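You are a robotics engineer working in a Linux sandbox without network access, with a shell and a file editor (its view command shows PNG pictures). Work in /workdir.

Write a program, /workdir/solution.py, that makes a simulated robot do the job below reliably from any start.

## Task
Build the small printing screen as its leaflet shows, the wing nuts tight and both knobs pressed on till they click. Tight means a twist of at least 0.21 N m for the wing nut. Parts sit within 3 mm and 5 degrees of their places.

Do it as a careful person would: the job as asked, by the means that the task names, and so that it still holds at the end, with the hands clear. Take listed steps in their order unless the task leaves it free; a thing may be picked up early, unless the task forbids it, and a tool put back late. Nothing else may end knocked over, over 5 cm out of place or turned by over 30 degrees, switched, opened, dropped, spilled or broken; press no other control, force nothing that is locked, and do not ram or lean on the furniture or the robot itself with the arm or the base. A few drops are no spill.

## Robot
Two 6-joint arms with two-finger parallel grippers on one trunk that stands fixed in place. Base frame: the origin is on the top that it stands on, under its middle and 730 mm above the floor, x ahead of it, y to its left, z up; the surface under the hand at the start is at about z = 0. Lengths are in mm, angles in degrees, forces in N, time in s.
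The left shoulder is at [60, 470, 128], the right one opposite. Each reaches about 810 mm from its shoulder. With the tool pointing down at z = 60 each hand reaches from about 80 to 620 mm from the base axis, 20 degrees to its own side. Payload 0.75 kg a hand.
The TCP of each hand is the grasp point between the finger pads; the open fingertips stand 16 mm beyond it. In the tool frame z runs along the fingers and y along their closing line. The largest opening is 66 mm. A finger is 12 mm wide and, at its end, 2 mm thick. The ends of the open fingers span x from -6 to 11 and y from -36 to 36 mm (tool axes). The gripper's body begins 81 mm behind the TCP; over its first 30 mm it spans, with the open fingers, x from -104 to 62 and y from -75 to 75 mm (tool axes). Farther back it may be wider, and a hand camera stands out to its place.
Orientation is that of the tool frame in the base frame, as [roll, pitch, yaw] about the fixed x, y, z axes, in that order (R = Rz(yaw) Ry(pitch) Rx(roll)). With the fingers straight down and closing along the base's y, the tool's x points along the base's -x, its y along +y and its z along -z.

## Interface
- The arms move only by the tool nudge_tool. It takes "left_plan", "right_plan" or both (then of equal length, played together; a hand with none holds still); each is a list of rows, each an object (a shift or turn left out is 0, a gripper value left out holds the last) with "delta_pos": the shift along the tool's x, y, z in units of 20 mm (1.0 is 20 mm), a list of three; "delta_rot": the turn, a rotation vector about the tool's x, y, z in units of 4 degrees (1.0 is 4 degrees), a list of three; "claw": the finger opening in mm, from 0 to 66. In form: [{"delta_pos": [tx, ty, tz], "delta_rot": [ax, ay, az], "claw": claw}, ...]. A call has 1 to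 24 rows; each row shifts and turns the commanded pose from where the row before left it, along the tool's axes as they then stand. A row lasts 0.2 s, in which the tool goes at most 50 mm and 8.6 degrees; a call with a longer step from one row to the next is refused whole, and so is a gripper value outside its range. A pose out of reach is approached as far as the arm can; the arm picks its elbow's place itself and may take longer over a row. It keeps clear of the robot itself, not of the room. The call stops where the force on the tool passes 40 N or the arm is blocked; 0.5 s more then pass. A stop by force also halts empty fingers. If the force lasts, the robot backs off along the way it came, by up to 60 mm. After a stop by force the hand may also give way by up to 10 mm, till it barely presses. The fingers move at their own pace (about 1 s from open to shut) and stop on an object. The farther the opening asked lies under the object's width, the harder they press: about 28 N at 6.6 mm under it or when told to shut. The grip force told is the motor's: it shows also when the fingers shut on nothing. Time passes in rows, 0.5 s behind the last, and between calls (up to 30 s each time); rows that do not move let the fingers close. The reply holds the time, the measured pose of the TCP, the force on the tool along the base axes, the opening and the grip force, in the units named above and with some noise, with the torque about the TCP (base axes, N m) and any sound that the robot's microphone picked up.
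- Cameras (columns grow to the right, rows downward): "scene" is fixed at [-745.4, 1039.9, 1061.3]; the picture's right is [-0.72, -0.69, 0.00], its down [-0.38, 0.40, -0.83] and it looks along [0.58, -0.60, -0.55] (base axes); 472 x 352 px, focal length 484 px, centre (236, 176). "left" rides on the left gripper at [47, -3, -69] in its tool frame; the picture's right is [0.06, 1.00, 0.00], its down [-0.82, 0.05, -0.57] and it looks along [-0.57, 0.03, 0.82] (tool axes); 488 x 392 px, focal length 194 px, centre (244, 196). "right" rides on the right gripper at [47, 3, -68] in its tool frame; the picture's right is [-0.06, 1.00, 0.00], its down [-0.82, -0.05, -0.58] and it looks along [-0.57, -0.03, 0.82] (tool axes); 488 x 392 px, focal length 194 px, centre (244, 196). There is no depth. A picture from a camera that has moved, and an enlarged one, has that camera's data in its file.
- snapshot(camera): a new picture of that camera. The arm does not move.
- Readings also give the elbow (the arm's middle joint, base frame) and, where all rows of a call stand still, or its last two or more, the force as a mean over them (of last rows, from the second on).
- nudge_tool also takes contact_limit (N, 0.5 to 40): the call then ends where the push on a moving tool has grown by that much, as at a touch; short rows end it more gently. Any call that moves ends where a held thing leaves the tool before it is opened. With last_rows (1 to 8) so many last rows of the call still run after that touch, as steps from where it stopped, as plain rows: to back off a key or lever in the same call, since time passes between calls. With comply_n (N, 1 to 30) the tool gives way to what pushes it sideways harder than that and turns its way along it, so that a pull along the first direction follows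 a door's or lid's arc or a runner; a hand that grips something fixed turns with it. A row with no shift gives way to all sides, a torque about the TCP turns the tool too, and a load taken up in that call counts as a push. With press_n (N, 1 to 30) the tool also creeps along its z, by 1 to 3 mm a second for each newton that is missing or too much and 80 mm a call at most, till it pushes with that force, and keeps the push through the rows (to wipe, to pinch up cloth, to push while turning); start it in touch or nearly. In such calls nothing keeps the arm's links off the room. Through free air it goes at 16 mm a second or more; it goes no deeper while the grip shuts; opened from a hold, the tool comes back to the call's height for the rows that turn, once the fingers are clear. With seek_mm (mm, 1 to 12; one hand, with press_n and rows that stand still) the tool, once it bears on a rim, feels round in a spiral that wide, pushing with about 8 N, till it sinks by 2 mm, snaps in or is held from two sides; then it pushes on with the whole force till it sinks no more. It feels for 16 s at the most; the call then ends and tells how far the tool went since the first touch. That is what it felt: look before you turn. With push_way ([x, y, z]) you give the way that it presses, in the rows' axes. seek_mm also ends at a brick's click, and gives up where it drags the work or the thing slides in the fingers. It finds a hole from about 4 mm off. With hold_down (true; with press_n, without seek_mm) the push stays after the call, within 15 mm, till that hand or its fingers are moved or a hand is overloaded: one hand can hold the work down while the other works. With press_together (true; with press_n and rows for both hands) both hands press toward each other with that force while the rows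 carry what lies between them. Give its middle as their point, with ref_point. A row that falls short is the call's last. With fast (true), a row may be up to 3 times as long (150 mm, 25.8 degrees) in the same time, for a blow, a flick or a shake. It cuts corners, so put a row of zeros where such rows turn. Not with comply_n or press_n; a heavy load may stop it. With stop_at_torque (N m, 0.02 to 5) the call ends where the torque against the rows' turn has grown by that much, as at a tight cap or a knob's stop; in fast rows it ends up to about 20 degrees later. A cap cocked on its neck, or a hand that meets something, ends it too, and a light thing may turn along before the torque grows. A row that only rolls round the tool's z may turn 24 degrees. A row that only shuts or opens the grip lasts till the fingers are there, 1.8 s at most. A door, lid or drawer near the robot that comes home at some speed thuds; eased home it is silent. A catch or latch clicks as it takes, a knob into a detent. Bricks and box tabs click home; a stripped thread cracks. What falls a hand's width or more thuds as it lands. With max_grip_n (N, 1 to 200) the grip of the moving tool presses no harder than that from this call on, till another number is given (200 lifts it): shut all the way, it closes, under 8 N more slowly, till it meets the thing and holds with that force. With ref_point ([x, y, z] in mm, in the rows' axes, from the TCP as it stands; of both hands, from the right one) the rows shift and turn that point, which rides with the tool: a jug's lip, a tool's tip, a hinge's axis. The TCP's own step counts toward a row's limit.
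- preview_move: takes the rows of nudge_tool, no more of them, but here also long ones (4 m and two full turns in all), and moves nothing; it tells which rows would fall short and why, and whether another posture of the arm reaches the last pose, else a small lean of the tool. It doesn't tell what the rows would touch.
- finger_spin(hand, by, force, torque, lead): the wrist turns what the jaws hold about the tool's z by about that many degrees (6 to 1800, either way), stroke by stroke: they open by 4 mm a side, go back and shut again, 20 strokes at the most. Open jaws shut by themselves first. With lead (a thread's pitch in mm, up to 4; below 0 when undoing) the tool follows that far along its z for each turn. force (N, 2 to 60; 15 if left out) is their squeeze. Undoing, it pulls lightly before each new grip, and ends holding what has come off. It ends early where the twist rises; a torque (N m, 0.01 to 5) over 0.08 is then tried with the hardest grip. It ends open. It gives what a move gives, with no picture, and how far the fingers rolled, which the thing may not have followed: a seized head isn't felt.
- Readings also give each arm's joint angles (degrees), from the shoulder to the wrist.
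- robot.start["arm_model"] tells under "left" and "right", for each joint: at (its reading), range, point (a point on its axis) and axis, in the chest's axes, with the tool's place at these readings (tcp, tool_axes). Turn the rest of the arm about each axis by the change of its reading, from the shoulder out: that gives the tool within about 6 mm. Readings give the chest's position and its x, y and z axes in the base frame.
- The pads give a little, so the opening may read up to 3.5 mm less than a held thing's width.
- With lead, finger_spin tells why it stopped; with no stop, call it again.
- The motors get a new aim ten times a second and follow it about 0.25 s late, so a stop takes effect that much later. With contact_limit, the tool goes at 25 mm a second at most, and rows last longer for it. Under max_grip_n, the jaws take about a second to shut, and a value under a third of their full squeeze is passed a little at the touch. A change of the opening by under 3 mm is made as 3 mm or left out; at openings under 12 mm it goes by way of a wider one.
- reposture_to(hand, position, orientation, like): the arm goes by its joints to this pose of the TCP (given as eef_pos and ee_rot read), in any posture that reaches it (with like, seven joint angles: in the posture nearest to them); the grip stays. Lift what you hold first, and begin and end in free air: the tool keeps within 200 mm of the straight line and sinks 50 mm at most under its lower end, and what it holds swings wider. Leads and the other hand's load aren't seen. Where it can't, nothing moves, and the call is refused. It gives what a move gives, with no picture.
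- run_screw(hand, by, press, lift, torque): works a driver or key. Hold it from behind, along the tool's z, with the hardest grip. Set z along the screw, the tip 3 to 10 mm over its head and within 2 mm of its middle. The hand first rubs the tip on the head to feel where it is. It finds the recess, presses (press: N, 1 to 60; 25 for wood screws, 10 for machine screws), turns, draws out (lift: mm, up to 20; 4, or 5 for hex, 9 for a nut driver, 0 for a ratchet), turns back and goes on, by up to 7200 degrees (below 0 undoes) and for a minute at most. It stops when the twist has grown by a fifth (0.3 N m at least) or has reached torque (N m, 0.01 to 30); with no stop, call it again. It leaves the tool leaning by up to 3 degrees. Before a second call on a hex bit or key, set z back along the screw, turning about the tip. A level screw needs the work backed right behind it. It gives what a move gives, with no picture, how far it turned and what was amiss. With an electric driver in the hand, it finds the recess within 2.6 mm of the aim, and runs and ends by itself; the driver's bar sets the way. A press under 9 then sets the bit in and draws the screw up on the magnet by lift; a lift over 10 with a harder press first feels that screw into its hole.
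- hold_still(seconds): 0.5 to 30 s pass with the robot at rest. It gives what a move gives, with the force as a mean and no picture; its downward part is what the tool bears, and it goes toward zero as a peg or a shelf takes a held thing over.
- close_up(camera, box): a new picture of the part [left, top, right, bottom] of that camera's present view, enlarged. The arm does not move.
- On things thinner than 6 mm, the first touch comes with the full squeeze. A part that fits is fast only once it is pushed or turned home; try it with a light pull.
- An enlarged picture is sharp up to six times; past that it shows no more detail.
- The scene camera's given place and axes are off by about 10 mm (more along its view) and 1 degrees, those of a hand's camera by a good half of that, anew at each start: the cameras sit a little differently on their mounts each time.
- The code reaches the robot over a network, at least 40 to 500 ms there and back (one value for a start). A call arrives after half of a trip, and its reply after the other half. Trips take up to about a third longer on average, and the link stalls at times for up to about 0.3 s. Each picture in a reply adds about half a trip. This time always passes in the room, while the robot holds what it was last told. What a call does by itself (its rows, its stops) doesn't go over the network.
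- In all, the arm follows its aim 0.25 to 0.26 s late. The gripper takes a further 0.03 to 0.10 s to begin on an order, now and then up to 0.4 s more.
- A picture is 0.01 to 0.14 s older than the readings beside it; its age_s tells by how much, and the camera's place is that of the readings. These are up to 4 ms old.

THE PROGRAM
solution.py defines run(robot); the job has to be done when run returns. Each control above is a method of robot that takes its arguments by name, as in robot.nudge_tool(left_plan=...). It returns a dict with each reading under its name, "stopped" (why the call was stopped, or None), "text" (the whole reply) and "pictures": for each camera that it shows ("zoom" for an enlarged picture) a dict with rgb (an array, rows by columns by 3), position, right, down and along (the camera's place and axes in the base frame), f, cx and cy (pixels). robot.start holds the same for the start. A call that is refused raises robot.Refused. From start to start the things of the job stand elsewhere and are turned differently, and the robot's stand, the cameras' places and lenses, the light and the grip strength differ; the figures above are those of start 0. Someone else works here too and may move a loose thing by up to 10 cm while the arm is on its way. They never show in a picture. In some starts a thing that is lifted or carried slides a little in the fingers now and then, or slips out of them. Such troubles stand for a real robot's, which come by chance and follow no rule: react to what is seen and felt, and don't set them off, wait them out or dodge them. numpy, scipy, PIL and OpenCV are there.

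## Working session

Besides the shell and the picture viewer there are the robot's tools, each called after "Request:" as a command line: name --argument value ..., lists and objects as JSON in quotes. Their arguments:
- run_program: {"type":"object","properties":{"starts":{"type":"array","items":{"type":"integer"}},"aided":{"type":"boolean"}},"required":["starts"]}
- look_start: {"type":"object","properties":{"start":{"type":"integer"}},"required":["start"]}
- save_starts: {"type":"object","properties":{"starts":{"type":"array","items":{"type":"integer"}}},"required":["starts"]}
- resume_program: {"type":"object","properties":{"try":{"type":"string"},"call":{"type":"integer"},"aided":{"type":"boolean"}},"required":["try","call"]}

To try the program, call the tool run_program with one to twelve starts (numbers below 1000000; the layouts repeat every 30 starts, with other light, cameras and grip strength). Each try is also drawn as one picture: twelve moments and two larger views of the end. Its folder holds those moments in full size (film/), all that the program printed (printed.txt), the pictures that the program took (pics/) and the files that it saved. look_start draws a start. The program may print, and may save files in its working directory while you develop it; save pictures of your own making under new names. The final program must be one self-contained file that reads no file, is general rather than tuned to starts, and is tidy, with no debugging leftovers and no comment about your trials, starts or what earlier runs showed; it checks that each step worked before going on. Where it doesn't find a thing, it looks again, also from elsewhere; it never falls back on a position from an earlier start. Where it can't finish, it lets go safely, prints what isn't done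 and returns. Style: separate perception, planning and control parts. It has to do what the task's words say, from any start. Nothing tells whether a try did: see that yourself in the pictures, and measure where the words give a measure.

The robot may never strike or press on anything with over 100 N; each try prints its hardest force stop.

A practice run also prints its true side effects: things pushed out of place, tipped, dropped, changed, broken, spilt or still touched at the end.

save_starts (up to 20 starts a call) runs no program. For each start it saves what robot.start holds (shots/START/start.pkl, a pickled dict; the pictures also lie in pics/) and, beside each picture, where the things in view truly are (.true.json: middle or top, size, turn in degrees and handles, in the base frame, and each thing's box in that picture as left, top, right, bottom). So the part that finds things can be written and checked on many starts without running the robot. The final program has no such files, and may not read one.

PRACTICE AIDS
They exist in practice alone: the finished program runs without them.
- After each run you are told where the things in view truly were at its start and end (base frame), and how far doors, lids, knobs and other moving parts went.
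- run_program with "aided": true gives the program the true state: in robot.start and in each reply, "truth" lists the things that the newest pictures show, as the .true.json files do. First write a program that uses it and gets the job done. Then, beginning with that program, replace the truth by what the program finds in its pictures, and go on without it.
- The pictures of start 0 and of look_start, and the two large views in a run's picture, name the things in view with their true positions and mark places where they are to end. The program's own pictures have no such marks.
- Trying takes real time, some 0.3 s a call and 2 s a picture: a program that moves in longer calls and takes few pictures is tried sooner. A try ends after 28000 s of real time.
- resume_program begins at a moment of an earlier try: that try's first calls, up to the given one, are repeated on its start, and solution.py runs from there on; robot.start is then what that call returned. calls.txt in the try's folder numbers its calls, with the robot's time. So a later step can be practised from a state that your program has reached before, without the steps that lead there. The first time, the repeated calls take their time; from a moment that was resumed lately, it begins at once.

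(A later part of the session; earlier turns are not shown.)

```bash
cd /workdir; cat src/h_arm.py src/i_skills.py
```

```text
# ======================================================================================
# Control: one arm
# ======================================================================================


COMPLIANCE = np.array([0.126, 0.126, 0.115, 0.7, 0.43, 1.0])
RUN_UP = np.array([0.3, 0.6, 0.6, 0.6, 0.6, 0.6])


class Blocked(Exception):
    """A move could not be planned, or was stopped on its way."""


def read_pose(reply, side):
    R = Rotation.from_euler("xyz", reply[side + "_ee_rot"], degrees=True).as_matrix()
    return pose(R, reply[side + "_eef_pos"])


class Arm:
    """Moves a hand to true poses, making up for the joints' offsets and their friction."""

    def __init__(self, robot, side, room):
        self.robot, self.side, self.room = robot, side, room
        self.take(robot.start)
        self.calibration = Calibration(side, self.read, camera_pose(robot.start["pictures"][side]))
        self.command = self.read
        self.aim, self.lag, self.in_step = self.q, np.zeros(6), False
        self.sounds, self.pair = "", [self]
        first = robot.start["pictures"][side]
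        self.lens = (first["f"], np.array([first["cx"], first["cy"]]), np.array(first["rgb"].shape[1::-1], float))

    def take(self, reply):
        side = self.side
        self.reply = {key: value for key, value in reply.items() if key != "pictures"}
        self.read = read_pose(reply, side)
        self.gap, self.squeeze = reply[side + "_finger_gap"], reply[side + "_finger_force"]
        rough = np.array(reply[side + "_joint angles"])[[0, 1, 3, 4, 5, 6]] * JOINT_SIGN[side]
        weight = 1 / np.array([0.08, 0.08, 0.08, 0.04, 0.04, 0.04])
        J = jacobian(side, rough) * weight[:, None]
        miss = weight * pose_error(self.read, forward(side, rough))
        self.q = rough + np.linalg.solve(J.T @ J + np.eye(6) / 0.04 ** 2, J.T @ miss)

    @property
    def tool(self):
        return self.calibration.tool(self.q)

    def slack(self, q):
        """Middle and half width of the range of commands within which a joint stays at q."""
        load = gravity_load(self.side, q)
        middle = np.array([0, -0.2, 0, 0, 0, 0]) - load * COMPLIANCE + self.lag
        return middle, np.array([0.17, 0.23 + 0.081 * abs(load[1]), 0.42, 0.16, 0.22, 0.17])

    def joints(self, tool):
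        q = self.calibration.joints(tool)
        if not within_limits(q, -3):
            raise Blocked("a pose is out of reach")
        return q

    def rows_to(self, aims):
        """Rows for a list of joint commands, split where a step is too long for one row."""
        rows, command, last = [], self.command, self.aim
        for aim in aims:
            for parts in itertools.count(1):
                poses = [command] + [forward(self.side, q) for q in np.linspace(last, aim, parts + 1)[1:]]
                steps = [inverse(a) @ b for a, b in zip(poses, poses[1:])]
                turns = [vector_of(step[:3, :3]) for step in steps]
                if max(norm(step[:3, 3]) for step in steps) < 48 and max(map(norm, turns)) < 8.3:
                    break
                if parts > 60:
                    raise Blocked("the command is too far from the joints")
            rows += [({"delta_pos": (step[:3, 3] / 20).tolist(), "delta_rot": (turn / 4).tolist()}, end, q)
                     for step, turn, end, q in zip(steps, turns, poses[1:], np.linspace(last, aim, parts + 1)[1:])]
            command, last = poses[-1], aim
        return rows

    def play(self, rows, **options):
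        """Plays rows; tells why they were stopped, if they were. A stop cancels the commands of both arms."""
        reply = self.robot.nudge_tool(**{self.side + "_plan": rows}, **options)
        self.sounds += str(reply.get("heard", ""))
        stopped = reply["stopped"] or ("out of reach" in reply["text"] and "the hand fell short of a pose")
        for arm in self.pair:
            arm.take(reply)
            if stopped:
                arm.aim = arm.q + arm.slack(arm.q)[0]
                arm.command, arm.in_step = forward(arm.side, arm.aim), False
        return stopped

    def send(self, aims, rest=0, claw=None, check=False, **options):
        """Plays joint commands; raises Blocked where the robot stops them."""
        rows = self.rows_to(aims)
        rows += [({}, *(rows[-1][1:] if rows else (self.command, self.aim)))] * rest
        if claw is not None:
            rows[0] = (dict(rows[0][0], claw=float(claw)), *rows[0][1:])
        for k in range(0, len(rows), 24):
            batch = rows[k:k + 24]
            plan = [row for row, _, _ in batch]
            if check and "would fall short" in self.robot.preview_move(**{self.side + "_plan": plan})["text"]:
                raise Blocked("a move would fall short")
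            stopped = self.play(plan, **options)
            if stopped:
                raise Blocked(stopped)
            self.command, self.aim = batch[-1][1:]

    def follow(self, path, rest=0, claw=None):
        """Goes through joint readings; each command leads its joint by the friction."""
        aims, last, lead = [], self.q, np.zeros(6)
        for q in path:
            middle, half = self.slack(q)
            lead = np.where(np.abs(q - last) > 0.02, np.sign(q - last), lead)
            last = np.where(np.abs(q - last) > 0.02, q, last)
            aims.append(q + middle + 0.85 * lead * half)
        self.send(aims, rest, claw, check=norm(path[-1] - self.q) > 8)

    def sync(self):
        """Makes the robot's command known, in free air: where it is, or after a stop a little higher."""
        swung = [forward(self.side, self.q - (0, a, -b, 0, 0, 0)) for a, b in ((2, 0), (6, 4), (12, 8))]
        for goal in [self.command] if self.in_step else [shift(z=15) @ self.read] + swung:
            turn = Rotation.from_matrix(goal[:3, :3]).as_euler("xyz", degrees=True)
            if within_limits(solve_joints(self.side, goal), -3):
                try:
                    self.take(self.robot.reposture_to(hand=self.side, position=goal[:3, 3].tolist(), orientation=turn.tolist(),
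                                                      like=list(self.reply[self.side + "_joint angles"])))
                except self.robot.Refused:
                    continue
                self.command, self.aim, self.lag, self.in_step = goal, solve_joints(self.side, goal), np.zeros(6), True
                return

    def line(self, goal, step=10.0, rest=0, claw=None):
        """A straight move that slows down toward its end."""
        start = self.tool
        miss = pose_error(goal, start)
        count = int(np.ceil(max(norm(miss[:3]) / step, norm(miss[3:]) / 5, 1)))
        self.follow([self.joints(blend(start, goal, t)) for t in eased(count)], rest, claw)

    def swing(self, goal, step=40.0, rest=0, claw=None, load=TIP):
        """A move round the shoulder, for long ways at a safe height."""
        path = self.room.route(self.side, self.q, self.joints(goal), load, step)
        if path is None:
            raise Blocked("no clear way to a pose")
        self.follow(path, rest, claw)

    def above(self, tool, rise):
        """The pose this much higher: straight above, or swung up by the shoulder where that is out of reach."""
        straight = shift(z=rise) @ tool
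        if within_limits(self.calibration.joints(straight), 1):
            return straight
        return self.swung_up(tool, rise)

    def swung_up(self, tool, rise):
        q = self.joints(tool)
        q[1] += rise / jacobian(self.side, q)[2, 1]
        return self.calibration.tool(q)

    def settle(self, goal, across, points=((0, 0, 0),), tries=14):
        """Runs up to a pose from above, learning the joints' lag, till these points of the tool are in line."""
        q, held_up = self.joints(goal), 0
        sinking = np.linalg.solve(jacobian(self.side, q), (0, 0, -6, 0, 0, 0))
        way, run_up = np.where(sinking < -0.15, -1, 1), np.clip(np.abs(sinking), RUN_UP, 1.3)
        for attempt in range(tries + 1):
            low = goal[2, 3] - self.tool[2, 3]
            miss = apply(goal, points) - apply(self.swung_up(self.tool, low), points)
            worst = max(np.linalg.norm(miss * (1, 1, 0.5), axis=1).max() / across, abs(low) / 2.5)
            if worst < 1 + attempt / 12 or attempt == tries:
                break
            held_up = (held_up + 1) * (attempt > 0 and low < -3.5)
            if held_up > 1:
                raise Blocked("the hand rests on something")
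            middle, half = self.slack(q)
            self.send([q + middle + way * (half - (2 * half + run_up) * t) for t in (1, 1, 0.5, 0)], rest=1)
            self.lag = np.clip(self.lag + (q - self.q) * max(0.8 / (attempt + 1) ** 0.8, 0.25), -0.9, 0.9)
        note('settled', attempt, worst, self.lag)

    def come_down(self, goal, across, clear=0.0, beyond=0.0):
        """Lowers the tool to a goal or a little beyond; from the height `clear` on it keeps to a straight line."""
        if clear > 7:
            self.settle(self.above(goal, clear), 1.8, tries=3)
            self.line(self.swung_up(goal, 4))
        self.settle(self.swung_up(goal, 4), across, tries=6)
        self.dip(self.tool[2, 3] - goal[2, 3] + beyond)

    def dip(self, depth, force=0.0):
        """Lowers the tool by the shoulder alone, which keeps it on its line, and presses with this force."""
        goal = self.q.copy()
        goal[1] += depth / -jacobian(self.side, self.q)[2, 1]
        middle, half = self.slack(goal)
        self.send([goal + middle + (0, half[1], 0, 0, 0, 0) + self.give(goal, force)], rest=1)

    def give(self, q, force):
        """How far the commands must lead the joints for the tool to press down with this force."""
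        return -COMPLIANCE * np.degrees(jacobian(self.side, q)[2]) * force / 1000

    def roll(self, angle, step=23.0, **options):
        """Turns the tool about its own axis; tells whether it was stopped on the way."""
        count = int(np.ceil(abs(angle) / step))
        stopped = self.play([{"delta_rot": [0, 0, angle / count / 4]}] * count, **options)
        if not stopped:
            self.aim = self.aim + (0, 0, 0, 0, 0, angle)
            self.command = self.command @ pose(rot_z(angle))
        return stopped

    def relax(self):
        """Takes the push off all joints."""
        self.send([self.q + self.slack(self.q)[0]])

        self.play([{"claw": float(opening)}, {}])
        return self.gap

    @property
    def push(self):
        """The force (N) with which the tool presses down."""
        return self.reply[self.side + "_contact_force"][2]

    @property
    def torque(self):
        """The torque (N m) about the upright axis that resists a clockwise turn."""
        return self.reply[self.side + "_moment"][2]

    def picture_of(self, data, blockers=()):
        q = self.calibration.joints_of_picture(data)
        tool = self.calibration.tool(q)
        picture = Picture(data, tool @ self.calibration.mount(), finger_blockers(tool, self.gap) + list(blockers))
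        picture.q, picture.tool = q, tool
        return picture

    def look(self):
        return self.picture_of(self.robot.snapshot(camera=self.side)["pictures"][self.side])

    def enlarged(self, points, camera):
        """The data of a close-up that holds these points, as seen from this camera pose."""
        focus, centre, size = self.lens
        Y = apply(inverse(camera), points)
        uv = np.clip(focus * Y[:, :2] / np.maximum(Y[:, 2:], 1) + centre, 0, size)
        half = size / 2 * np.clip(((uv.max(0) - uv.min(0) + 6) / size).max(), 1 / 6, 1)
        middle = np.clip((uv.max(0) + uv.min(0)) / 2, half, size - half)
        box = np.r_[middle - half, middle + half].tolist()
        return self.robot.close_up(camera=self.side, box=box)["pictures"]["zoom"]

    def look_closely(self, points):
        return self.picture_of(self.enlarged(points, self.tool @ self.calibration.mount()))
# ======================================================================================
# Control: looking at, taking, carrying and placing parts
# ======================================================================================

NUT_GRIP_HEIGHT = 18.5
TWIST_WANTED = 0.38
STEADYING_FORCE = 10.0
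PIN_SEARCH = ((0, 0), (0, 0), (0.9, 0), (-0.9, 0), (0, 0.8), (0, -0.8), (1.7, 0), (-1.7, 0))


class Missed(Exception):
    """A step did not turn out as planned; the parts must be looked for again."""


def around(T, kind, margin=9.0):
    """Points round a part, to frame a close-up."""
    return apply(T, kind.middle + (kind.corners - kind.middle) * (1 + 2 * margin / kind.size))


def pin_places(kind):
    """Where the pins go through a part."""
    return np.array([(x * (kind.size[0] / 2 - 14), 0, 0) for x in ((1, -1) if kind in BARS else (0,))], float)


def pin_tips(kind, goal):
    return apply(goal, pin_places(kind) + (0, 0, kind.drop + 10 * (kind is SHORT_BAR)))


def round_point(p, half):
    """Points round a place, to frame a close-up."""
    return p + half * np.array(list(itertools.product((-1, 1), repeat=3)))


def level_x(tool):
    """The level direction from the fingers toward the camera's side."""
    return unit(tool[:3, 0] * (1, 1, 0))


class Hand:
    """The skills of one arm."""

    def __init__(self, arm, scene):
        self.arm, self.scene, self.side, self.room = arm, scene, arm.side, arm.room
        self.part, self.held, self.width, self.origin = None, None, 0.0, None
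        self.parked = False

    # ---- moving ----

    def load(self):
        tips = fingertips(round(self.arm.gap))
        return tips if self.part is None else np.vstack([tips, apply(self.held, self.part.kind.corners)])

    def raised(self, tool, height=CARRY_HEIGHT):
        """The pose over this one at which fingers and load are at least this high."""
        return self.arm.above(tool, max(0, height - apply(tool, self.load())[:, 2].min()))

    def rise(self, height=CARRY_HEIGHT):
        arm = self.arm
        if not arm.in_step:
            arm.sync()
        if self.raised(arm.tool, height)[2, 3] > arm.tool[2, 3] + 4:
            arm.line(self.raised(arm.tool, height))

    def travel(self, goal, claw=None):
        """Goes up, over everything, and down to the goal."""
        arm, self.parked = self.arm, False
        miss = pose_error(goal, arm.tool)
        if norm(miss[:2]) > 15 or norm(miss[3:]) > 8 or not arm.in_step:
            self.rise()
            arm.swing(self.raised(goal), 30.0, claw=claw, load=self.load())
            arm.sync()
        if norm(pose_error(goal, arm.tool)) > 2.5 or claw is not None and abs(arm.gap - claw) > 2:
            arm.line(goal, claw=claw)

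    def park(self):
        if not self.parked:
            self.rise(115)
            self.arm.swing(from_shoulder(self.side, 14, 320, 230), load=self.load())
            self.parked = True

    # ---- looking ----

    def check_pose(self, part, least=0.5):
        """Fits a part's pose anew from where the hand is; tells whether it was there."""
< truncated lines 325-459 >
...ld part at the nearest pin."""
        kind, seated = self.part.kind, goal @ inverse(self.held)
        over, ahead = shift(z=kind.drop + (22 if kind in BARS else 16)) @ seated, level_x(seated)
        camera = over @ self.arm.calibration.mount()
        to_tip = max(pin_tips(kind, goal), key=lambda tip: tip @ ahead) - camera[:3, 3]
        slant = max(np.degrees(np.arctan2(-camera[:3, 2] @ ahead, -camera[2, 2])) - 35, -12 * (kind in BARS))
        along = to_tip @ ahead - to_tip[2] * np.tan(np.radians(slant))
        if kind in BARS:
            inward = unit((self.scene.panel - goal)[:3, 3] * (1, 1, 0))
            offsets = [share * along * ahead + aside * inward for share in (1, 0.7, 0) for aside in (26, -26)]
        else:
            offsets = [min(share * along, -17) * ahead for share in (1, 0.7, 0)]
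        views = (shift(*offset) @ over for offset in offsets)
        return next((view for view in views if self.room.reachable(self.side, view, 1)), self.arm.above(seated, kind.drop + 22))

    def aim(self, seat):
        """Measures the held part and its pins from one place; `seat` is its goal in the panel's frame.

        Returns that goal as this arm sees it.
        """
        kind, arm, scene = self.part.kind, self.arm, self.scene
        self.travel(self.view_of_pins(scene.panel @ seat))
        self.check_hold()
        pictures, now = [arm.look()], arm.tool @ self.held
        self.measure_panel(pictures)
        goal = scene.panel @ seat
        subjects = [round_point(tip, 9) for tip in pin_tips(kind, goal) if pictures[0].inside(pictures[0].project(tip), 8)]
        far_end = min(apply(now, pin_places(kind)), key=lambda p: p @ level_x(arm.tool))
        subjects.append(round_point(far_end + 12 * UP, 18) if kind in BARS else around(now, kind, 7))
        pictures += [arm.look_closely(points) for points in subjects]
        if not self.measure_hold([pictures[0], pictures[-1]]):
            raise Missed(f"the {kind.name} in the fingers can't be made out")
        carriers = scene.mounted(SHORT_BAR) if kind is KNOB else []
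        hiding = [(kind.model, arm.tool @ self.held, 0.7)] + scene.blockers([self.part] + carriers, 0.0)
        spread = (0.1, 0.1, 0.4 if kind in BARS else 0.01, 1.2, 1.2, 1.0 if kind in BARS else 0.05)
        fit = fit_model(pictures[1:-1], kind.pins, goal, spread, (2, 1.3, 0.8, 0.5, 0.3), None, hiding)
        keep('pins', pictures[1], (kind.pins, fit.pose))
        keep('pinsb', pictures[-2], (kind.pins, fit.pose))
        note('pins', len(pictures) - 2, fit.quality, fit.count, pose_error(fit.pose, goal))
        return fit.pose if fit.quality > 0.45 else goal

    def heights_over(self, goal):
        """How far the held part is above its goal, at each pin."""
        places = pin_places(self.part.kind)
        return (apply(self.arm.tool @ self.held, places) - apply(goal, places))[:, 2]

    def set_on_pins(self, goal):
        """Lines the held part up just above the pins and dips it onto them."""
        arm, kind = self.arm, self.part.kind
        entry = shift(z=kind.drop) @ goal @ inverse(self.held)
        pins = apply(self.held, pin_places(kind))
        arm.line(arm.swung_up(entry, 20 if kind in BARS else 14))
        arm.settle(arm.swung_up(entry, 6 if kind in (NUT, KNOB) else 5), 0.7 if kind in BARS else 0.45, pins)
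        arm.dip(self.heights_over(goal).mean() - kind.drop + (1 if kind is NUT else 5.5))
        note('dipped', pose_error(arm.tool @ self.held, goal), 'ahead', level_x(arm.tool) @ (arm.tool @ self.held - goal)[:3, 3])

    def is_on_pins(self, goal):
        """Whether the held part has sunk below the pins' tips; in doubt, whether it sinks on."""
        kind = self.part.kind
        self.look_at_hold()
        depth = kind.drop - self.heights_over(goal).max()
        note('on pins', self.heights_over(goal) - kind.drop, tilt_of(self.arm.tool @ self.held))
        sunk = depth >= 3.8
        if depth > 1.0 and not sunk:
            self.arm.dip(3)
            self.look_at_hold()
            sunk = kind.drop - self.heights_over(goal).max() > depth + 1.2
            note('further', sunk, self.heights_over(goal) - kind.drop)
        return sunk and tilt_of(self.arm.tool @ self.held) < 10

    def slide_to(self, T):
        """Moves the held part, or the place where it was held, straight to a pose."""
        self.arm.line(T @ inverse(self.held), 6)
        note('slid', pose_error(self.arm.tool @ self.held, T))

    def hanging_bar(self, goal):
        """The pose of a bar that has been let go on its studs, and how high its ends are over its goal."""
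        kind = self.part.kind
        ends = pin_places(kind)
        heights = [(0, 0), (9, 9), (9, 0), (0, 9)] + [(18, 18), (18, 0), (0, 18)] * (kind is LONG_BAR)
        starts = [goal @ pose(rot_y(np.degrees(b - a) / (2 * ends[0, 0])), (0, 0, (a + b) / 2)) for a, b in heights]
        picture = self.arm.look()
        fit = best_fit([picture], kind.model, starts, (1.5, 1.5, 2, 3, 3, 3), (5, 3, 2, 1.2, 0.7, 0.4))
        keep('ends', picture, (kind.model, fit.pose))
        note('ends', fit.quality, (apply(fit.pose, ends) - apply(goal, ends))[:, 2], pose_error(fit.pose, goal)[:2])
        return fit.pose, (apply(fit.pose, ends) - apply(goal, ends))[:, 2]

    def seat_bar(self, goal):
        """Lets a bar slide down its studs, pushed outward so that the laps' shoulders clear each other.

        Where an end catches, the bar is lifted a little and pushed away from that end as well.
        """
        arm, kind = self.arm, self.part.kind
        push = outward = unit((goal - self.scene.panel)[:3, 3] * (1, 1, 0))
        if kind is LONG_BAR:
            self.slide_to(shift(z=14) @ goal)
        height = self.heights_over(goal).mean()
        lifted = shift(z=4 if kind is LONG_BAR and height < 16.5 else height) @ goal
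        for attempt in range(4):
            self.slide_to(shift(*4.5 * push) @ lifted)
            arm.set_grip(self.width + 16)
            caught, ends = self.hanging_bar(goal)
            if ends.max() < 3.5:
                return True
            way = np.sign(ends[1] - ends[0]) if abs(ends[1] - ends[0]) > 4 else (-1) ** attempt
            push, lifted = outward + way * goal[:3, 0], shift(z=3.5) @ caught
            self.slide_to(shift(z=-1) @ caught)
            arm.set_grip(0)
            self.held = squared(kind, inverse(arm.tool) @ caught)
            self.slide_to(lifted)
        return False

    def click_in(self, went_too_far):
        """Pushes harder and harder till a click is heard; tells whether one was."""
        arm = self.arm
        for force in range(4, 33, 4):
            if "snap" in arm.sounds or went_too_far() or arm.reply[self.side + "_contact_force"][2] > 32:
                break
            arm.dip(1.5, force)
        note('pushed', force, arm.sounds, arm.reply[self.side + "_contact_force"])
        arm.relax()
        return "snap" in arm.sounds

    def bring_home(self, goal):
        """Takes the held part from its pins' tips as far down as it goes in the grip; tells whether it went."""
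        arm, part = self.arm, self.part
        if part.kind is NUT:
            arm.send([arm.q + arm.slack(arm.q)[0] + (0, arm.slack(arm.q)[1][1] / 2, 0, 0, 0, 0)])
            if arm.roll(min(120 - arm.q[5], 240), 15):
                raise Missed("a wing nut did not go on its thread")
            return True
        if not self.is_on_pins(goal):
            return False
        if part.kind in BARS:
            return self.seat_bar(goal)
        if part.kind is KNOB:
            arm.sounds = ""
            self.slide_to(shift(z=2) @ goal)
            part.fast = self.click_in(lambda: self.heights_over(goal)[0] < -4)
        return True

    def mount(self, index, seat):
        """Puts the held part on the seat with this index; `seat` is its goal in the panel's frame."""
        part, scene, arm = self.part, self.scene, self.arm
        for ahead, aside in PIN_SEARCH:
            goal, x = self.aim(seat), level_x(arm.tool)
            goal = shift(*ahead * (1.7 if part.kind in BARS else 1) * x + aside * np.cross(UP, x)) @ goal
            note('offset', ahead, aside)
            self.set_on_pins(goal)
            if self.bring_home(goal):
                break
            arm.line(arm.above(arm.tool, part.kind.drop + 8 - self.heights_over(goal).min()))
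        else:
            raise Missed(f"a {part.kind.name} did not go on")
        arm.relax()
        self.release()
        part.seat = index
        part.pose = levelled(part.pose) if part.kind is NUT else scene.seat_pose(part.kind, index)
        self.rise()
        if not self.sits_right(part):
            part.seat, part.fast = None, False
            raise Missed(f"a {part.kind.name} does not sit right")
        part.fast |= part.kind in (*BARS, WASHER)

    def sits_right(self, part):
        """Looks whether a part is on its seat; a wing nut may still be high on its thread."""
        kind, scene = part.kind, self.scene
        self.measure_panel([self.arm.look()])
        seen, seat = self.check_pose(part, 0.35), scene.seat_pose(kind, part.seat)
        miss = apply(inverse(seat) @ part.pose, pin_places(kind))
        across = np.linalg.norm(np.abs(miss[:, :2]) - np.abs(pin_places(kind)[:, :2]), axis=1).max()
        note('sits', seen, across, miss[:, 2], tilt_of(part.pose))
        part.pose = levelled(part.pose) if kind is NUT else seat
        return seen and across < (5 if kind in BARS else 2.5) and miss[:, 2].max() < (8.5 if kind is NUT and not part.fast else 3)

    # ---- making fast ----

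    def press_on(self, tool):
        """Brings the shut fingertips down on something whose place is tied to the panel."""
        arm, on_panel = self.arm, inverse(self.scene.panel) @ tool
        self.travel(arm.above(tool, 50), 44)
        self.measure_panel([arm.look()])
        tool = self.scene.panel @ on_panel
        arm.set_grip(0)
        arm.come_down(tool, 1.8, 12, 1)
        note('press on', pose_error(tool, arm.tool))

    def press_knob(self, knob, tool):
        """Presses a knob home from above."""
        self.arm.sounds = ""
        self.press_on(tool)
        clicked = self.click_in(lambda: self.arm.tool[2, 3] < tool[2, 3] - 6)
        self.rise(90)
        self.arm.set_grip(44)
        knob.fast = True
        if not (self.sits_right(knob) or clicked):
            knob.seat, knob.fast = None, False
            raise Missed("a knob did not click home")

    def over_nut(self, nut, across, height, wrist):
        """The upright tool over a nut, turned by `across` to its wings, with the wrist as near this angle as may be."""
        tools = [tool_pose(nut.pose[:3, 3] + (0, 0, height), yaw_of(nut.pose) + across + flip) for flip in (0, 180)]
        return min(tools, key=lambda tool: abs(solve_joints(self.side, tool)[5] - wrist))

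    def find_nut(self, nut, tool):
        """Turns the open hand to a pose's heading and measures the nut from there."""
        arm = self.arm
        turn = solve_joints(self.side, tool)[5] - solve_joints(self.side, arm.tool)[5]
        if abs(turn) > 3 and arm.roll(turn):
            raise Blocked("the hand can't turn back")
        picture, others = arm.look_closely(around(nut.pose, NUT, 11)), self.scene.before(nut)
        spread, search = (1, 1, 12, 4, 4, 2), (4, 2.5, 1.5, 0.8, 0.4)
        fit = fit_model([picture], NUT.model, nut.pose, spread, search, None, others)
        if fit.quality < 0.7:
            places = [(0, 0)] + list(rectangle(3, 3))
            starts = [shift(*place) @ nut.pose @ pose(rot_z(yaw)) for place in places for yaw in range(0, 180, 20)]
            fit = max(fit, best_fit([picture], NUT.model, starts, spread, search, others), key=lambda fit: fit.quality)
        keep('nut', picture, (NUT.model, fit.pose))
        note('nut', fit.quality, fit.count, pose_error(fit.pose, nut.pose))
        if fit.quality < 0.45:
            raise Missed("a wing nut is not on its stud")
        nut.pose = levelled(fit.pose)

    def close_in(self, tool, across):
        """Brings the open fingers round a nut, unless they are there already."""
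        arm = self.arm
        miss = pose_error(tool, arm.tool)
        if abs(miss[5]) > 4 and arm.roll(-miss[5]):
            raise Blocked("the hand can't turn to a wing nut")
        if norm(miss[:2]) > across or abs(miss[2]) > 1.5 or norm(miss[3:5]) > 2:
            arm.come_down(tool, 0.7 * across, min(-miss[2], 22))

    def turn_with(self, nut, action):
        """Does something with the fingers shut on a nut, and keeps track of how far that has turned."""
        arm = self.arm
        arm.set_grip(0)
        before = arm.q[5]
        result = action()
        angle = arm.q[5] - before
        nut.pose = shift(z=-angle / 360) @ nut.pose @ pose(rot_z(-angle))
        note('turned', angle, arm.gap, arm.torque, arm.reply[self.side + "_contact_force"])
        if arm.in_step:
            arm.relax()
        arm.set_grip(44)
        if not arm.in_step:
            arm.sync()
        return result

    def spin_nut(self, nut):
        """Half a turn by the wings' tips; tells whether the nut met resistance."""
        arm = self.arm
        self.find_nut(nut, self.over_nut(nut, 90, NUT_GRIP_HEIGHT, -65))
        tool = self.over_nut(nut, 90, NUT_GRIP_HEIGHT, arm.q[5])
        self.close_in(tool, 1.4)
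        note('spin', pose_error(tool, arm.tool), 'height', nut.pose[2, 3] - self.scene.seat_pose(NUT, nut.seat)[2, 3])
        return bool(self.turn_with(nut, lambda: arm.roll(min(180, 155 - arm.q[5]), 10, stop_at_torque=0.12)))

    def twist_nut(self, nut):
        """Up to a sixth of a turn by the boss, till the twist is well over the least; returns the twist read."""
        arm = self.arm
        self.find_nut(nut, self.over_nut(nut, -15, NUT_GRIP_HEIGHT, -40))
        tool = self.over_nut(nut, -15, NUT_GRIP_HEIGHT, arm.q[5]) @ shift(x=-3.2)
        self.close_in(tool, 1.0)

        def twist_harder():
            unloaded, turned_by, twists = arm.torque, 0, [0.0]
            while turned_by < 66 and min(twists[-2:]) < TWIST_WANTED and twists[-1] < TWIST_WANTED + 0.08:
                step = 6 if twists[-1] < 0.2 else 3 if twists[-1] < TWIST_WANTED else 1
                turned_by += step
                if arm.roll(step):
                    break
                twists.append(arm.torque)
            note('twist', arm.gap, unloaded, twists)
            return max(twists)
        return self.turn_with(nut, twist_harder)

    def screw_down(self, nut):
        """Runs a started nut down and tightens it."""
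        resisting = False
        for _ in range(26):
            if not resisting:
                resisting = self.spin_nut(nut)
                continue
            twist_read = self.twist_nut(nut)
            if twist_read >= TWIST_WANTED:
                nut.fast = True
                return
            resisting = twist_read > 0.16
        raise Missed("a wing nut does not get tight")
```

```bash
cd /workdir; cat src/j_job.py
```

```text
# ======================================================================================
# The job
# ======================================================================================

SURVEY_VIEWS = ((8, 290, 0, -14), (8, 390, 0, 0), (8, 480, 0, 12), (33, 480, 0, 12), (60, 480, 0, 12), (66, 390, 0, 0),
                (37, 390, 0, 0), (37, 290, 0, -14), (66, 290, 0, -14), (55, 330, 140, 0), (25, 330, 150, 0))
MOST_STEPS, MOST_SETBACKS = 60, 8


class Job:
    def __init__(self, robot):
        self.robot, self.room, self.scene = robot, Room(), Scene()
        self.hands = {side: Hand(Arm(robot, side, self.room), self.scene) for side in SHOULDER}
        for hand in self.hands.values():
            hand.arm.pair = [each.arm for each in self.hands.values()]
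        self.planner = Planner(self.scene, self.room)
        self.surveys, self.trying = 0, None

    def hand(self, side):
        """The hand that is to work next, with the other one out of its way."""
        self.hands[other(side)].park()
        self.hands[side].parked = False
        return self.hands[side]

    # ---- getting to know the robot and the table ----

    def stencil_in_first_pictures(self):
        """Roughly where the panel lies, from the picture that shows most of its stencil."""
        patches = []
        for data in self.robot.start["pictures"].values():
            picture = Picture(data, camera_pose(data))
            mask = stencil_mask(picture)
            if mask.sum() > 100:
                middle, length, width, _ = footprint(picture, mask, PANEL_TOP)
                patches += [(length * width, middle)] * bool(length < 260)
        return np.r_[max(patches, key=lambda patch: patch[0])[1], 0]

    def learn_camera_mount(self, arm):
        for opening in (36, 28, 44):
            arm.set_grip(opening)
            around_fingers = np.array([(x, y, z) for x, z in ((26, 16), (-22, 5)) for y in (-42, 42)])
            quality = arm.calibration.fit_mount(arm.enlarged(around_fingers, arm.calibration.given_mount), arm.gap)
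            note('mount', quality)
            if quality > 0.75:
                break
        arm.set_grip(66)

    def look_from(self, hand, view):
        """A picture from a tool pose, or None where the arm doesn't get there."""
        try:
            if not hand.arm.in_step:
                hand.arm.sync()
            hand.arm.swing(view, rest=1)
        except Blocked as trouble:
            note('view blocked', trouble)
            return None
        return hand.arm.look()

    def calibrate_arms(self):
        """Learns both arms' errors by looking at the panel from many postures."""
        centre, sightings = self.stencil_in_first_pictures(), []
        calibrations = [hand.arm.calibration for hand in self.hands.values()]
        for hand in self.hands.values():
            hand.park()
        for side in SHOULDER:
            self.learn_camera_mount(self.hand(side).arm)
            for view in panel_views(self.room, side, centre):
                picture = self.look_from(self.hands[side], view)
                fit = picture and find_panel(picture, self.scene.panel)
                if fit:
                    sightings.append(Sighting(self.hands[side].arm.calibration, picture.q, picture.camera, fit))
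                    self.scene.panel, misses = calibrate(calibrations, sightings)
            note('calibrated', len(sightings), misses)
            self.room.joint_offsets[side] = self.hands[side].arm.calibration.errors[:6]

    def survey(self):
        """Looks over the whole table with both hands, from somewhat other places each time."""
        pictures, vary = [], (0, 1, -1)[self.surveys % 3]
        self.surveys += 1
        for side in SHOULDER:
            hand = self.hand(side)
            hand.rise(115)
            hand.arm.set_grip(66)
            views = [from_shoulder(side, azimuth + 4 * vary, radius, 220, (turn - 25 * vary) * JOINT_SIGN[side][0], lean)
                     for azimuth, radius, turn, lean in SURVEY_VIEWS]
            taken = [picture for picture in (self.look_from(hand, view) for view in views) if picture]
            tint = table_tint(taken)
            for picture in taken:
                picture.table_tint = tint
            pictures += taken
        survey_table(self.scene, self.room, pictures)
        note('survey', self.scene.panel[:2, 3], yaw_of(self.scene.panel), 'wall', self.room.wall, *[f'{p.kind.name}{p.middle.round()}' for p in self.scene.loose()])

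    # ---- single steps ----

    def inspect(self, part):
        p = np.r_[part.middle[:2], self.scene.floor_under(part.middle, [part]) + 5]
        views = {side: viewing_pose(self.room, side, p, p[2] + 75) for side in SHOULDER}
        side = min(views, key=lambda side: views[side][0] + 8 * self.hands[side].parked)
        self.scene.parts.remove(part)
        if views[side][0] < np.inf and self.hand(side).inspect(part, views[side][1]):
            if all(norm(part.middle - known.middle) > 8 for known in self.scene.loose() if known.seen_closely):
                self.scene.parts.append(part)

    def carry_out(self, transfer):
        hand, part, kind = self.hand(transfer.side), transfer.part, transfer.part.kind
        note('transfer', transfer.side, kind.name, part.middle, 'tilt', tilt_of(part.pose), '->', transfer.seat, transfer.goal[:3, 3], tilt_of(transfer.goal), 'cost', transfer.cost, 'leans', tilt_of(transfer.grip.tool_for(part.pose)), tilt_of(transfer.grip.tool_for(transfer.goal)))
        seat = inverse(self.scene.panel) @ transfer.goal
        self.trying = transfer.grip.tool_for(part.pose)
        hand.take(part, transfer.grip)
        if transfer.seat is not None:
            hand.mount(transfer.seat, seat)
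        else:
            hand.put(transfer.goal)
            part.pose = shift(*(part.middle - apply(transfer.goal, kind.middle))[:2]) @ transfer.at_rest
            part.seen_closely = kind in BARS
        self.trying = None

    def clear_away(self, part, reserved):
        if not part.seen_closely:
            return self.inspect(part)
        transfer = self.planner.clearing(part, reserved)
        if transfer is None:
            raise Missed(f"a {part.kind.name} in the way can't be moved")
        self.carry_out(transfer)

    def shift_panel(self):
        """Takes a step toward having the panel where both arms can work on it; tells whether there is a way."""
        plan = self.planner.panel_shift()
        if plan:
            pull, hit, swept = plan
            note('shift', pull.side, self.scene.panel[:2, 3], yaw_of(self.scene.panel), '->', pull.goal[:2, 3], yaw_of(pull.goal), len(hit))
            if hit:
                self.clear_away(hit[0], swept)
            else:
                self.hand(pull.side).pull_panel(pull.part, pull.grip, pull.goal)
        return bool(plan)

    def tighten(self, nut):
        """One hand holds the frame down while the other one screws the nut on."""
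        scene, place = self.scene, nut.pose[:3, 3]
        side = self.planner.turning_arm(scene.panel, nut.seat) or min(SHOULDER, key=lambda side: radius_of(side, place))
        hand, helper = self.hand(side), self.hands[other(side)]
        hand.travel(hand.over_nut(nut, 90, NUT_GRIP_HEIGHT + 25, -65), 44)
        steady = self.planner.steadying_pose(helper.side, scene.panel, place, scene.blocks())
        if steady is not None:
            helper.press_on(steady)
            helper.arm.dip(1, STEADYING_FORCE)
        hand.screw_down(nut)
        note('helper', hand.arm.reply[helper.side + '_contact_force'])
        hand.rise()
        if steady is not None:
            helper.park()
        if not hand.sits_right(nut):
            nut.fast = False
            raise Missed("a wing nut is not down on its washer")

    def press_home(self, knob):
        side, tool = self.planner.pressing_pose(knob)
        self.hand(side).press_knob(knob, tool)

    def advance(self, kind):
        """Does the next thing toward having all parts of this kind on the panel and fast."""
        scene, planner = self.scene, self.planner
        if kind in SMALL_PARTS and not planner.workable(scene.panel, SMALL_PARTS) and self.shift_panel():
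            return
        for part in scene.mounted(kind):
            if not part.fast:
                return self.tighten(part) if kind is NUT else self.press_home(part)
        for seat in scene.open_seats(kind):
            for part in planner.in_the_way(kind, seat):
                return self.clear_away(part, cells_under(scene.panel, 130, 100))
        unknown = [part for part in scene.loose() if not part.seen_closely]
        for part in unknown:
            if part.kind is kind:
                return self.inspect(part)
        transfer = planner.next_transfer(kind)
        if transfer:
            return self.carry_out(transfer)
        if unknown and kind in SMALL_PARTS and not scene.loose(kind):
            return self.inspect(unknown[0])
        if not (scene.loose(kind) and not planner.workable(scene.panel, [kind]) and self.shift_panel()):
            raise Missed(f"no {kind.name} is in sight and within reach")

    def come_free(self):
        """Puts back what a hand holds, and gets both hands clear."""
        for hand in sorted(self.hands.values(), key=lambda hand: hand.part is None):
            if hand.part:
                try:
                    hand.check_hold()
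                    hand.put(hand.origin)
                except (Missed, Blocked):
                    hand.part = None
            if not hand.parked:
                hand.arm.set_grip(np.clip(hand.arm.gap + 12, 20, 66))
                hand.rise(115)
        for hand in self.hands.values():
            hand.park()

    def do_stage(self, kind):
        """Mounts all parts of a kind, starting afresh after each setback; tells whether it got done."""
        setbacks, upset = 0, False
        for _ in range(MOST_STEPS):
            if not self.scene.unfinished_seats(kind) or setbacks > MOST_SETBACKS:
                break
            try:
                if upset:
                    self.come_free()
                    self.survey()
                    upset = False
                checkpoint(self, kind.name.replace(' ', ''))
                self.advance(kind)
            except (Missed, Blocked) as trouble:
                note('SETBACK', trouble)
                print(f"Trying again: {trouble}.")
                self.planner.failed_poses += [] if self.trying is None else [self.trying]
                setbacks, upset, self.trying = setbacks + 1, True, None
        return not self.scene.unfinished_seats(kind)

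    def build(self):
        for kind in LEAFLET_ORDER:
            if not self.do_stage(kind):
                break
        self.come_free()
        for kind in LEAFLET_ORDER:
            missing = len(self.scene.unfinished_seats(kind))
            if missing:
                print(f"Not done: {missing} of the {kind.name}s.")


def run(robot):
    job = Job(robot)
    job.calibrate_arms()
    job.survey()
    job.build()
```

```bash
cd /workdir; sed -n 76,225p src/i_skills.py
```

```text
        if not self.parked:
            self.rise(115)
            self.arm.swing(from_shoulder(self.side, 14, 320, 230), load=self.load())
            self.parked = True

    # ---- looking ----

    def check_pose(self, part, least=0.5):
        """Fits a part's pose anew from where the hand is; tells whether it was there."""
        kind = part.kind
        picture = self.arm.look() if kind in BARS else self.arm.look_closely(around(part.pose, kind))
        search = (7, 5, 3, 2, 1.2) if kind in BARS else (6, 4, 2.5, 1.5, 0.8, 0.4)
        starts = [part.pose @ shift(x=x) for x in ((0, -7, 7, -18, 18) if kind in BARS else (0,))]
        fit = best_fit([picture], kind.model, starts, (1, 1, 6, 6, 6, 2), search, self.scene.before(part))
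        keep('check', picture, (kind.model, fit.pose))
        note('check', kind.name, fit.quality, fit.count, pose_error(fit.pose, part.pose))
        if fit.quality > least:
            part.pose, part.seen_closely = fit.pose, True
        return fit.quality > least

    def inspect(self, part, view):
        """Finds out what a roughly known small part is and how it lies; tells whether one was there."""
        p, others = part.middle, self.scene.blockers([part])
        self.travel(view, 66)
        picture = self.arm.look_closely(p + WASHER.corners * (2.8, 2.8, 8) - (0, 0, 10))
        floors = dict.fromkeys((self.scene.floor_under(p, [part]), 0.0, RAIL_TOP))
        found = next(filter(None, (small_part_at(picture, p, floor, part.kind, others) for floor in floors)), None)
        keep('inspect', picture, *([(found.kind.model, found.pose)] if found else []))
        note('inspect', self.side, part.kind.name, p, *([found.kind.name, found.middle - p, tilt_of(found.pose)] if found else []))
        if found:
            part.kind, part.pose, part.seen_closely = found.kind, found.pose, True
        return bool(found)

    def measure_hold(self, pictures):
        """Fits where the part sits between the fingers."""
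        fit = fit_in_fingers([picture.relative_to(picture.tool) for picture in pictures], self.part.kind, self.held)
        keep('hold', pictures[-1].relative_to(pictures[-1].tool), (self.part.kind.model, fit.pose))
        note('hold', fit.quality, fit.count, pose_error(fit.pose, self.held))
        if fit.quality > 0.35:
            self.held = fit.pose
        return fit.quality > 0.35

    def look_at_hold(self):
        arm, kind = self.arm, self.part.kind
        self.check_hold()
        return self.measure_hold([arm.look() if kind in BARS else arm.look_closely(around(arm.tool @ self.held, kind, 7))])

    def things_before_panel(self, modelled):
        held = [(self.part.kind.model, self.arm.tool @ self.held, 0.7)] if self.part else []
        return held + self.scene.blockers([self.part] + modelled)

    def measure_panel(self, pictures):
        """Fits the panel's pose as this arm sees it from here."""
        scene = self.scene
        model, modelled = scene.assembly()
        blockers, start = self.things_before_panel(modelled), levelled(scene.panel, 0)
        search = (6, 4, 3, 2, 1.2, 0.7, 0.4)
        fit = fit_model(pictures, model, start, (0.5, 0.5, 3, 5, 5, 2), search, None, blockers)
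        if fit.quality < 0.6:
            starts = [shift(x, y) @ start for x, y in rectangle(7, 7)] + [start @ pose(rot_z(turn)) for turn in (-4, 4)]
            again = best_fit(pictures, model, starts, (0.5, 0.5, 4, 8, 8, 2), search, blockers)
            fit = again if again.quality > fit.quality + 0.05 else fit
        keep('panel', pictures[0], (model, fit.pose))
        note('panel', fit.quality, fit.count, pose_error(fit.pose, start))
        if fit.quality < 0.45:
            raise Missed("the panel is not where it was")
        scene.move_panel(fit.pose)

    # ---- taking and letting go ----

    def grasp(self, part, grip):
        """Shuts the fingers on a part, after a last look at it from just above."""
        arm, kind, before = self.arm, part.kind, part.pose
        self.travel(arm.above(grip.tool_for(before), 45), grip.opening)
        if not self.check_pose(part):
            raise Missed(f"a {kind.name} is not where it was")
        tool = shift(*(part.middle - apply(before, kind.middle))) @ grip.tool_for(before)
        if kind in BARS or kind is NUT:
            tool = turned_about(part.middle, rot_z(pose_error(part.pose, before)[5])) @ tool
        clear = part.blocks()[0][3] + 4 - apply(tool, fingertips(grip.opening))[:, 2].min()
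        arm.come_down(tool, 1.8 if kind in BARS else 1.2, clear, 1.5 * grip.touch)
        if grip.touch:
            arm.relax()
        note('at grip', pose_error(tool, arm.tool))
        arm.set_grip(0)
        note('gripped', arm.gap, arm.squeeze, pose_error(tool, arm.tool))
        if not -7 < arm.gap - grip.width < 2.5:
            raise Missed(f"the fingers did not close on a {kind.name}")
        self.part, self.width, self.origin = part, arm.gap, part.pose
        self.held = squared(kind, inverse(arm.tool) @ part.pose)

    def take(self, part, grip):
        self.grasp(part, grip)
        self.rise()
        self.width = self.arm.gap if abs(self.arm.gap - self.width) < 5 else self.width
        self.check_hold()

    def check_hold(self):
        if abs(self.arm.gap - self.width) > 3.5:
            self.part = None
            raise Missed("a part slipped out of the fingers")

    def release(self):
        self.part.pose = self.arm.tool @ self.held
        self.part = None
        self.arm.set_grip(min(self.width + 13, 66))

    def put(self, goal):
        """Sets the held part down so that it has this pose when it is let go."""
        arm, kind, planned = self.arm, self.part.kind, goal @ inverse(self.held)
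        floor = self.scene.floor_under(apply(goal, kind.middle), [self.part])
        self.travel(arm.above(planned, 30))
        self.look_at_hold()
        for share in (1, 0.66, 0.33, 0):
            tool = blend(planned, goal @ inverse(self.held), share)
            lowest = min(kind.model.lowest(tool @ self.held), apply(tool, fingertips(round(arm.gap)))[:, 2].min())
            tool = shift(z=floor - lowest) @ tool
            if self.room.reachable(self.side, tool, 1):
                break
        arm.come_down(tool, 3.0, beyond=1.5)
        note('put', share, pose_error(tool, arm.tool), 'tilt', tilt_of(arm.tool @ self.held))
        arm.relax()
        self.release()
        self.rise()

    def pull_panel(self, bar, grip, goal):
        """Slides the panel to a goal by one of its bars."""
        arm, scene = self.arm, self.scene
        self.grasp(bar, grip)
        self.part, start = None, levelled(scene.panel, 0)
        handle = inverse(start) @ shift(z=2) @ arm.tool
        miss = pose_error(goal, start)
        count = int(max(norm(miss[:2]) / 8, abs(miss[5]) / 2)) + 1
        arm.follow([arm.joints(blend(start, goal, t) @ handle) for t in np.r_[0, eased(count)]], rest=1)
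        arm.dip(2)
        scene.move_panel(levelled(arm.tool @ inverse(handle), 0))
        arm.set_grip(grip.opening)
        self.rise(100)
        self.measure_panel([arm.look()])

    # ---- mounting ----

    def view_of_pins(self, goal):
        """A pose near a goal from which the camera looks as steeply as it can past the held part at the nearest pin."""
        kind, seated = self.part.kind, goal @ inverse(self.held)
        over, ahead = shift(z=kind.drop + (22 if kind in BARS else 16)) @ seated, level_x(seated)
        camera = over @ self.arm.calibration.mount()
        to_tip = max(pin_tips(kind, goal), key=lambda tip: tip @ ahead) - camera[:3, 3]
        slant = max(np.degrees(np.arctan2(-camera[:3, 2] @ ahead, -camera[2, 2])) - 35, -12 * (kind in BARS))
        along = to_tip @ ahead - to_tip[2] * np.tan(np.radians(slant))
```

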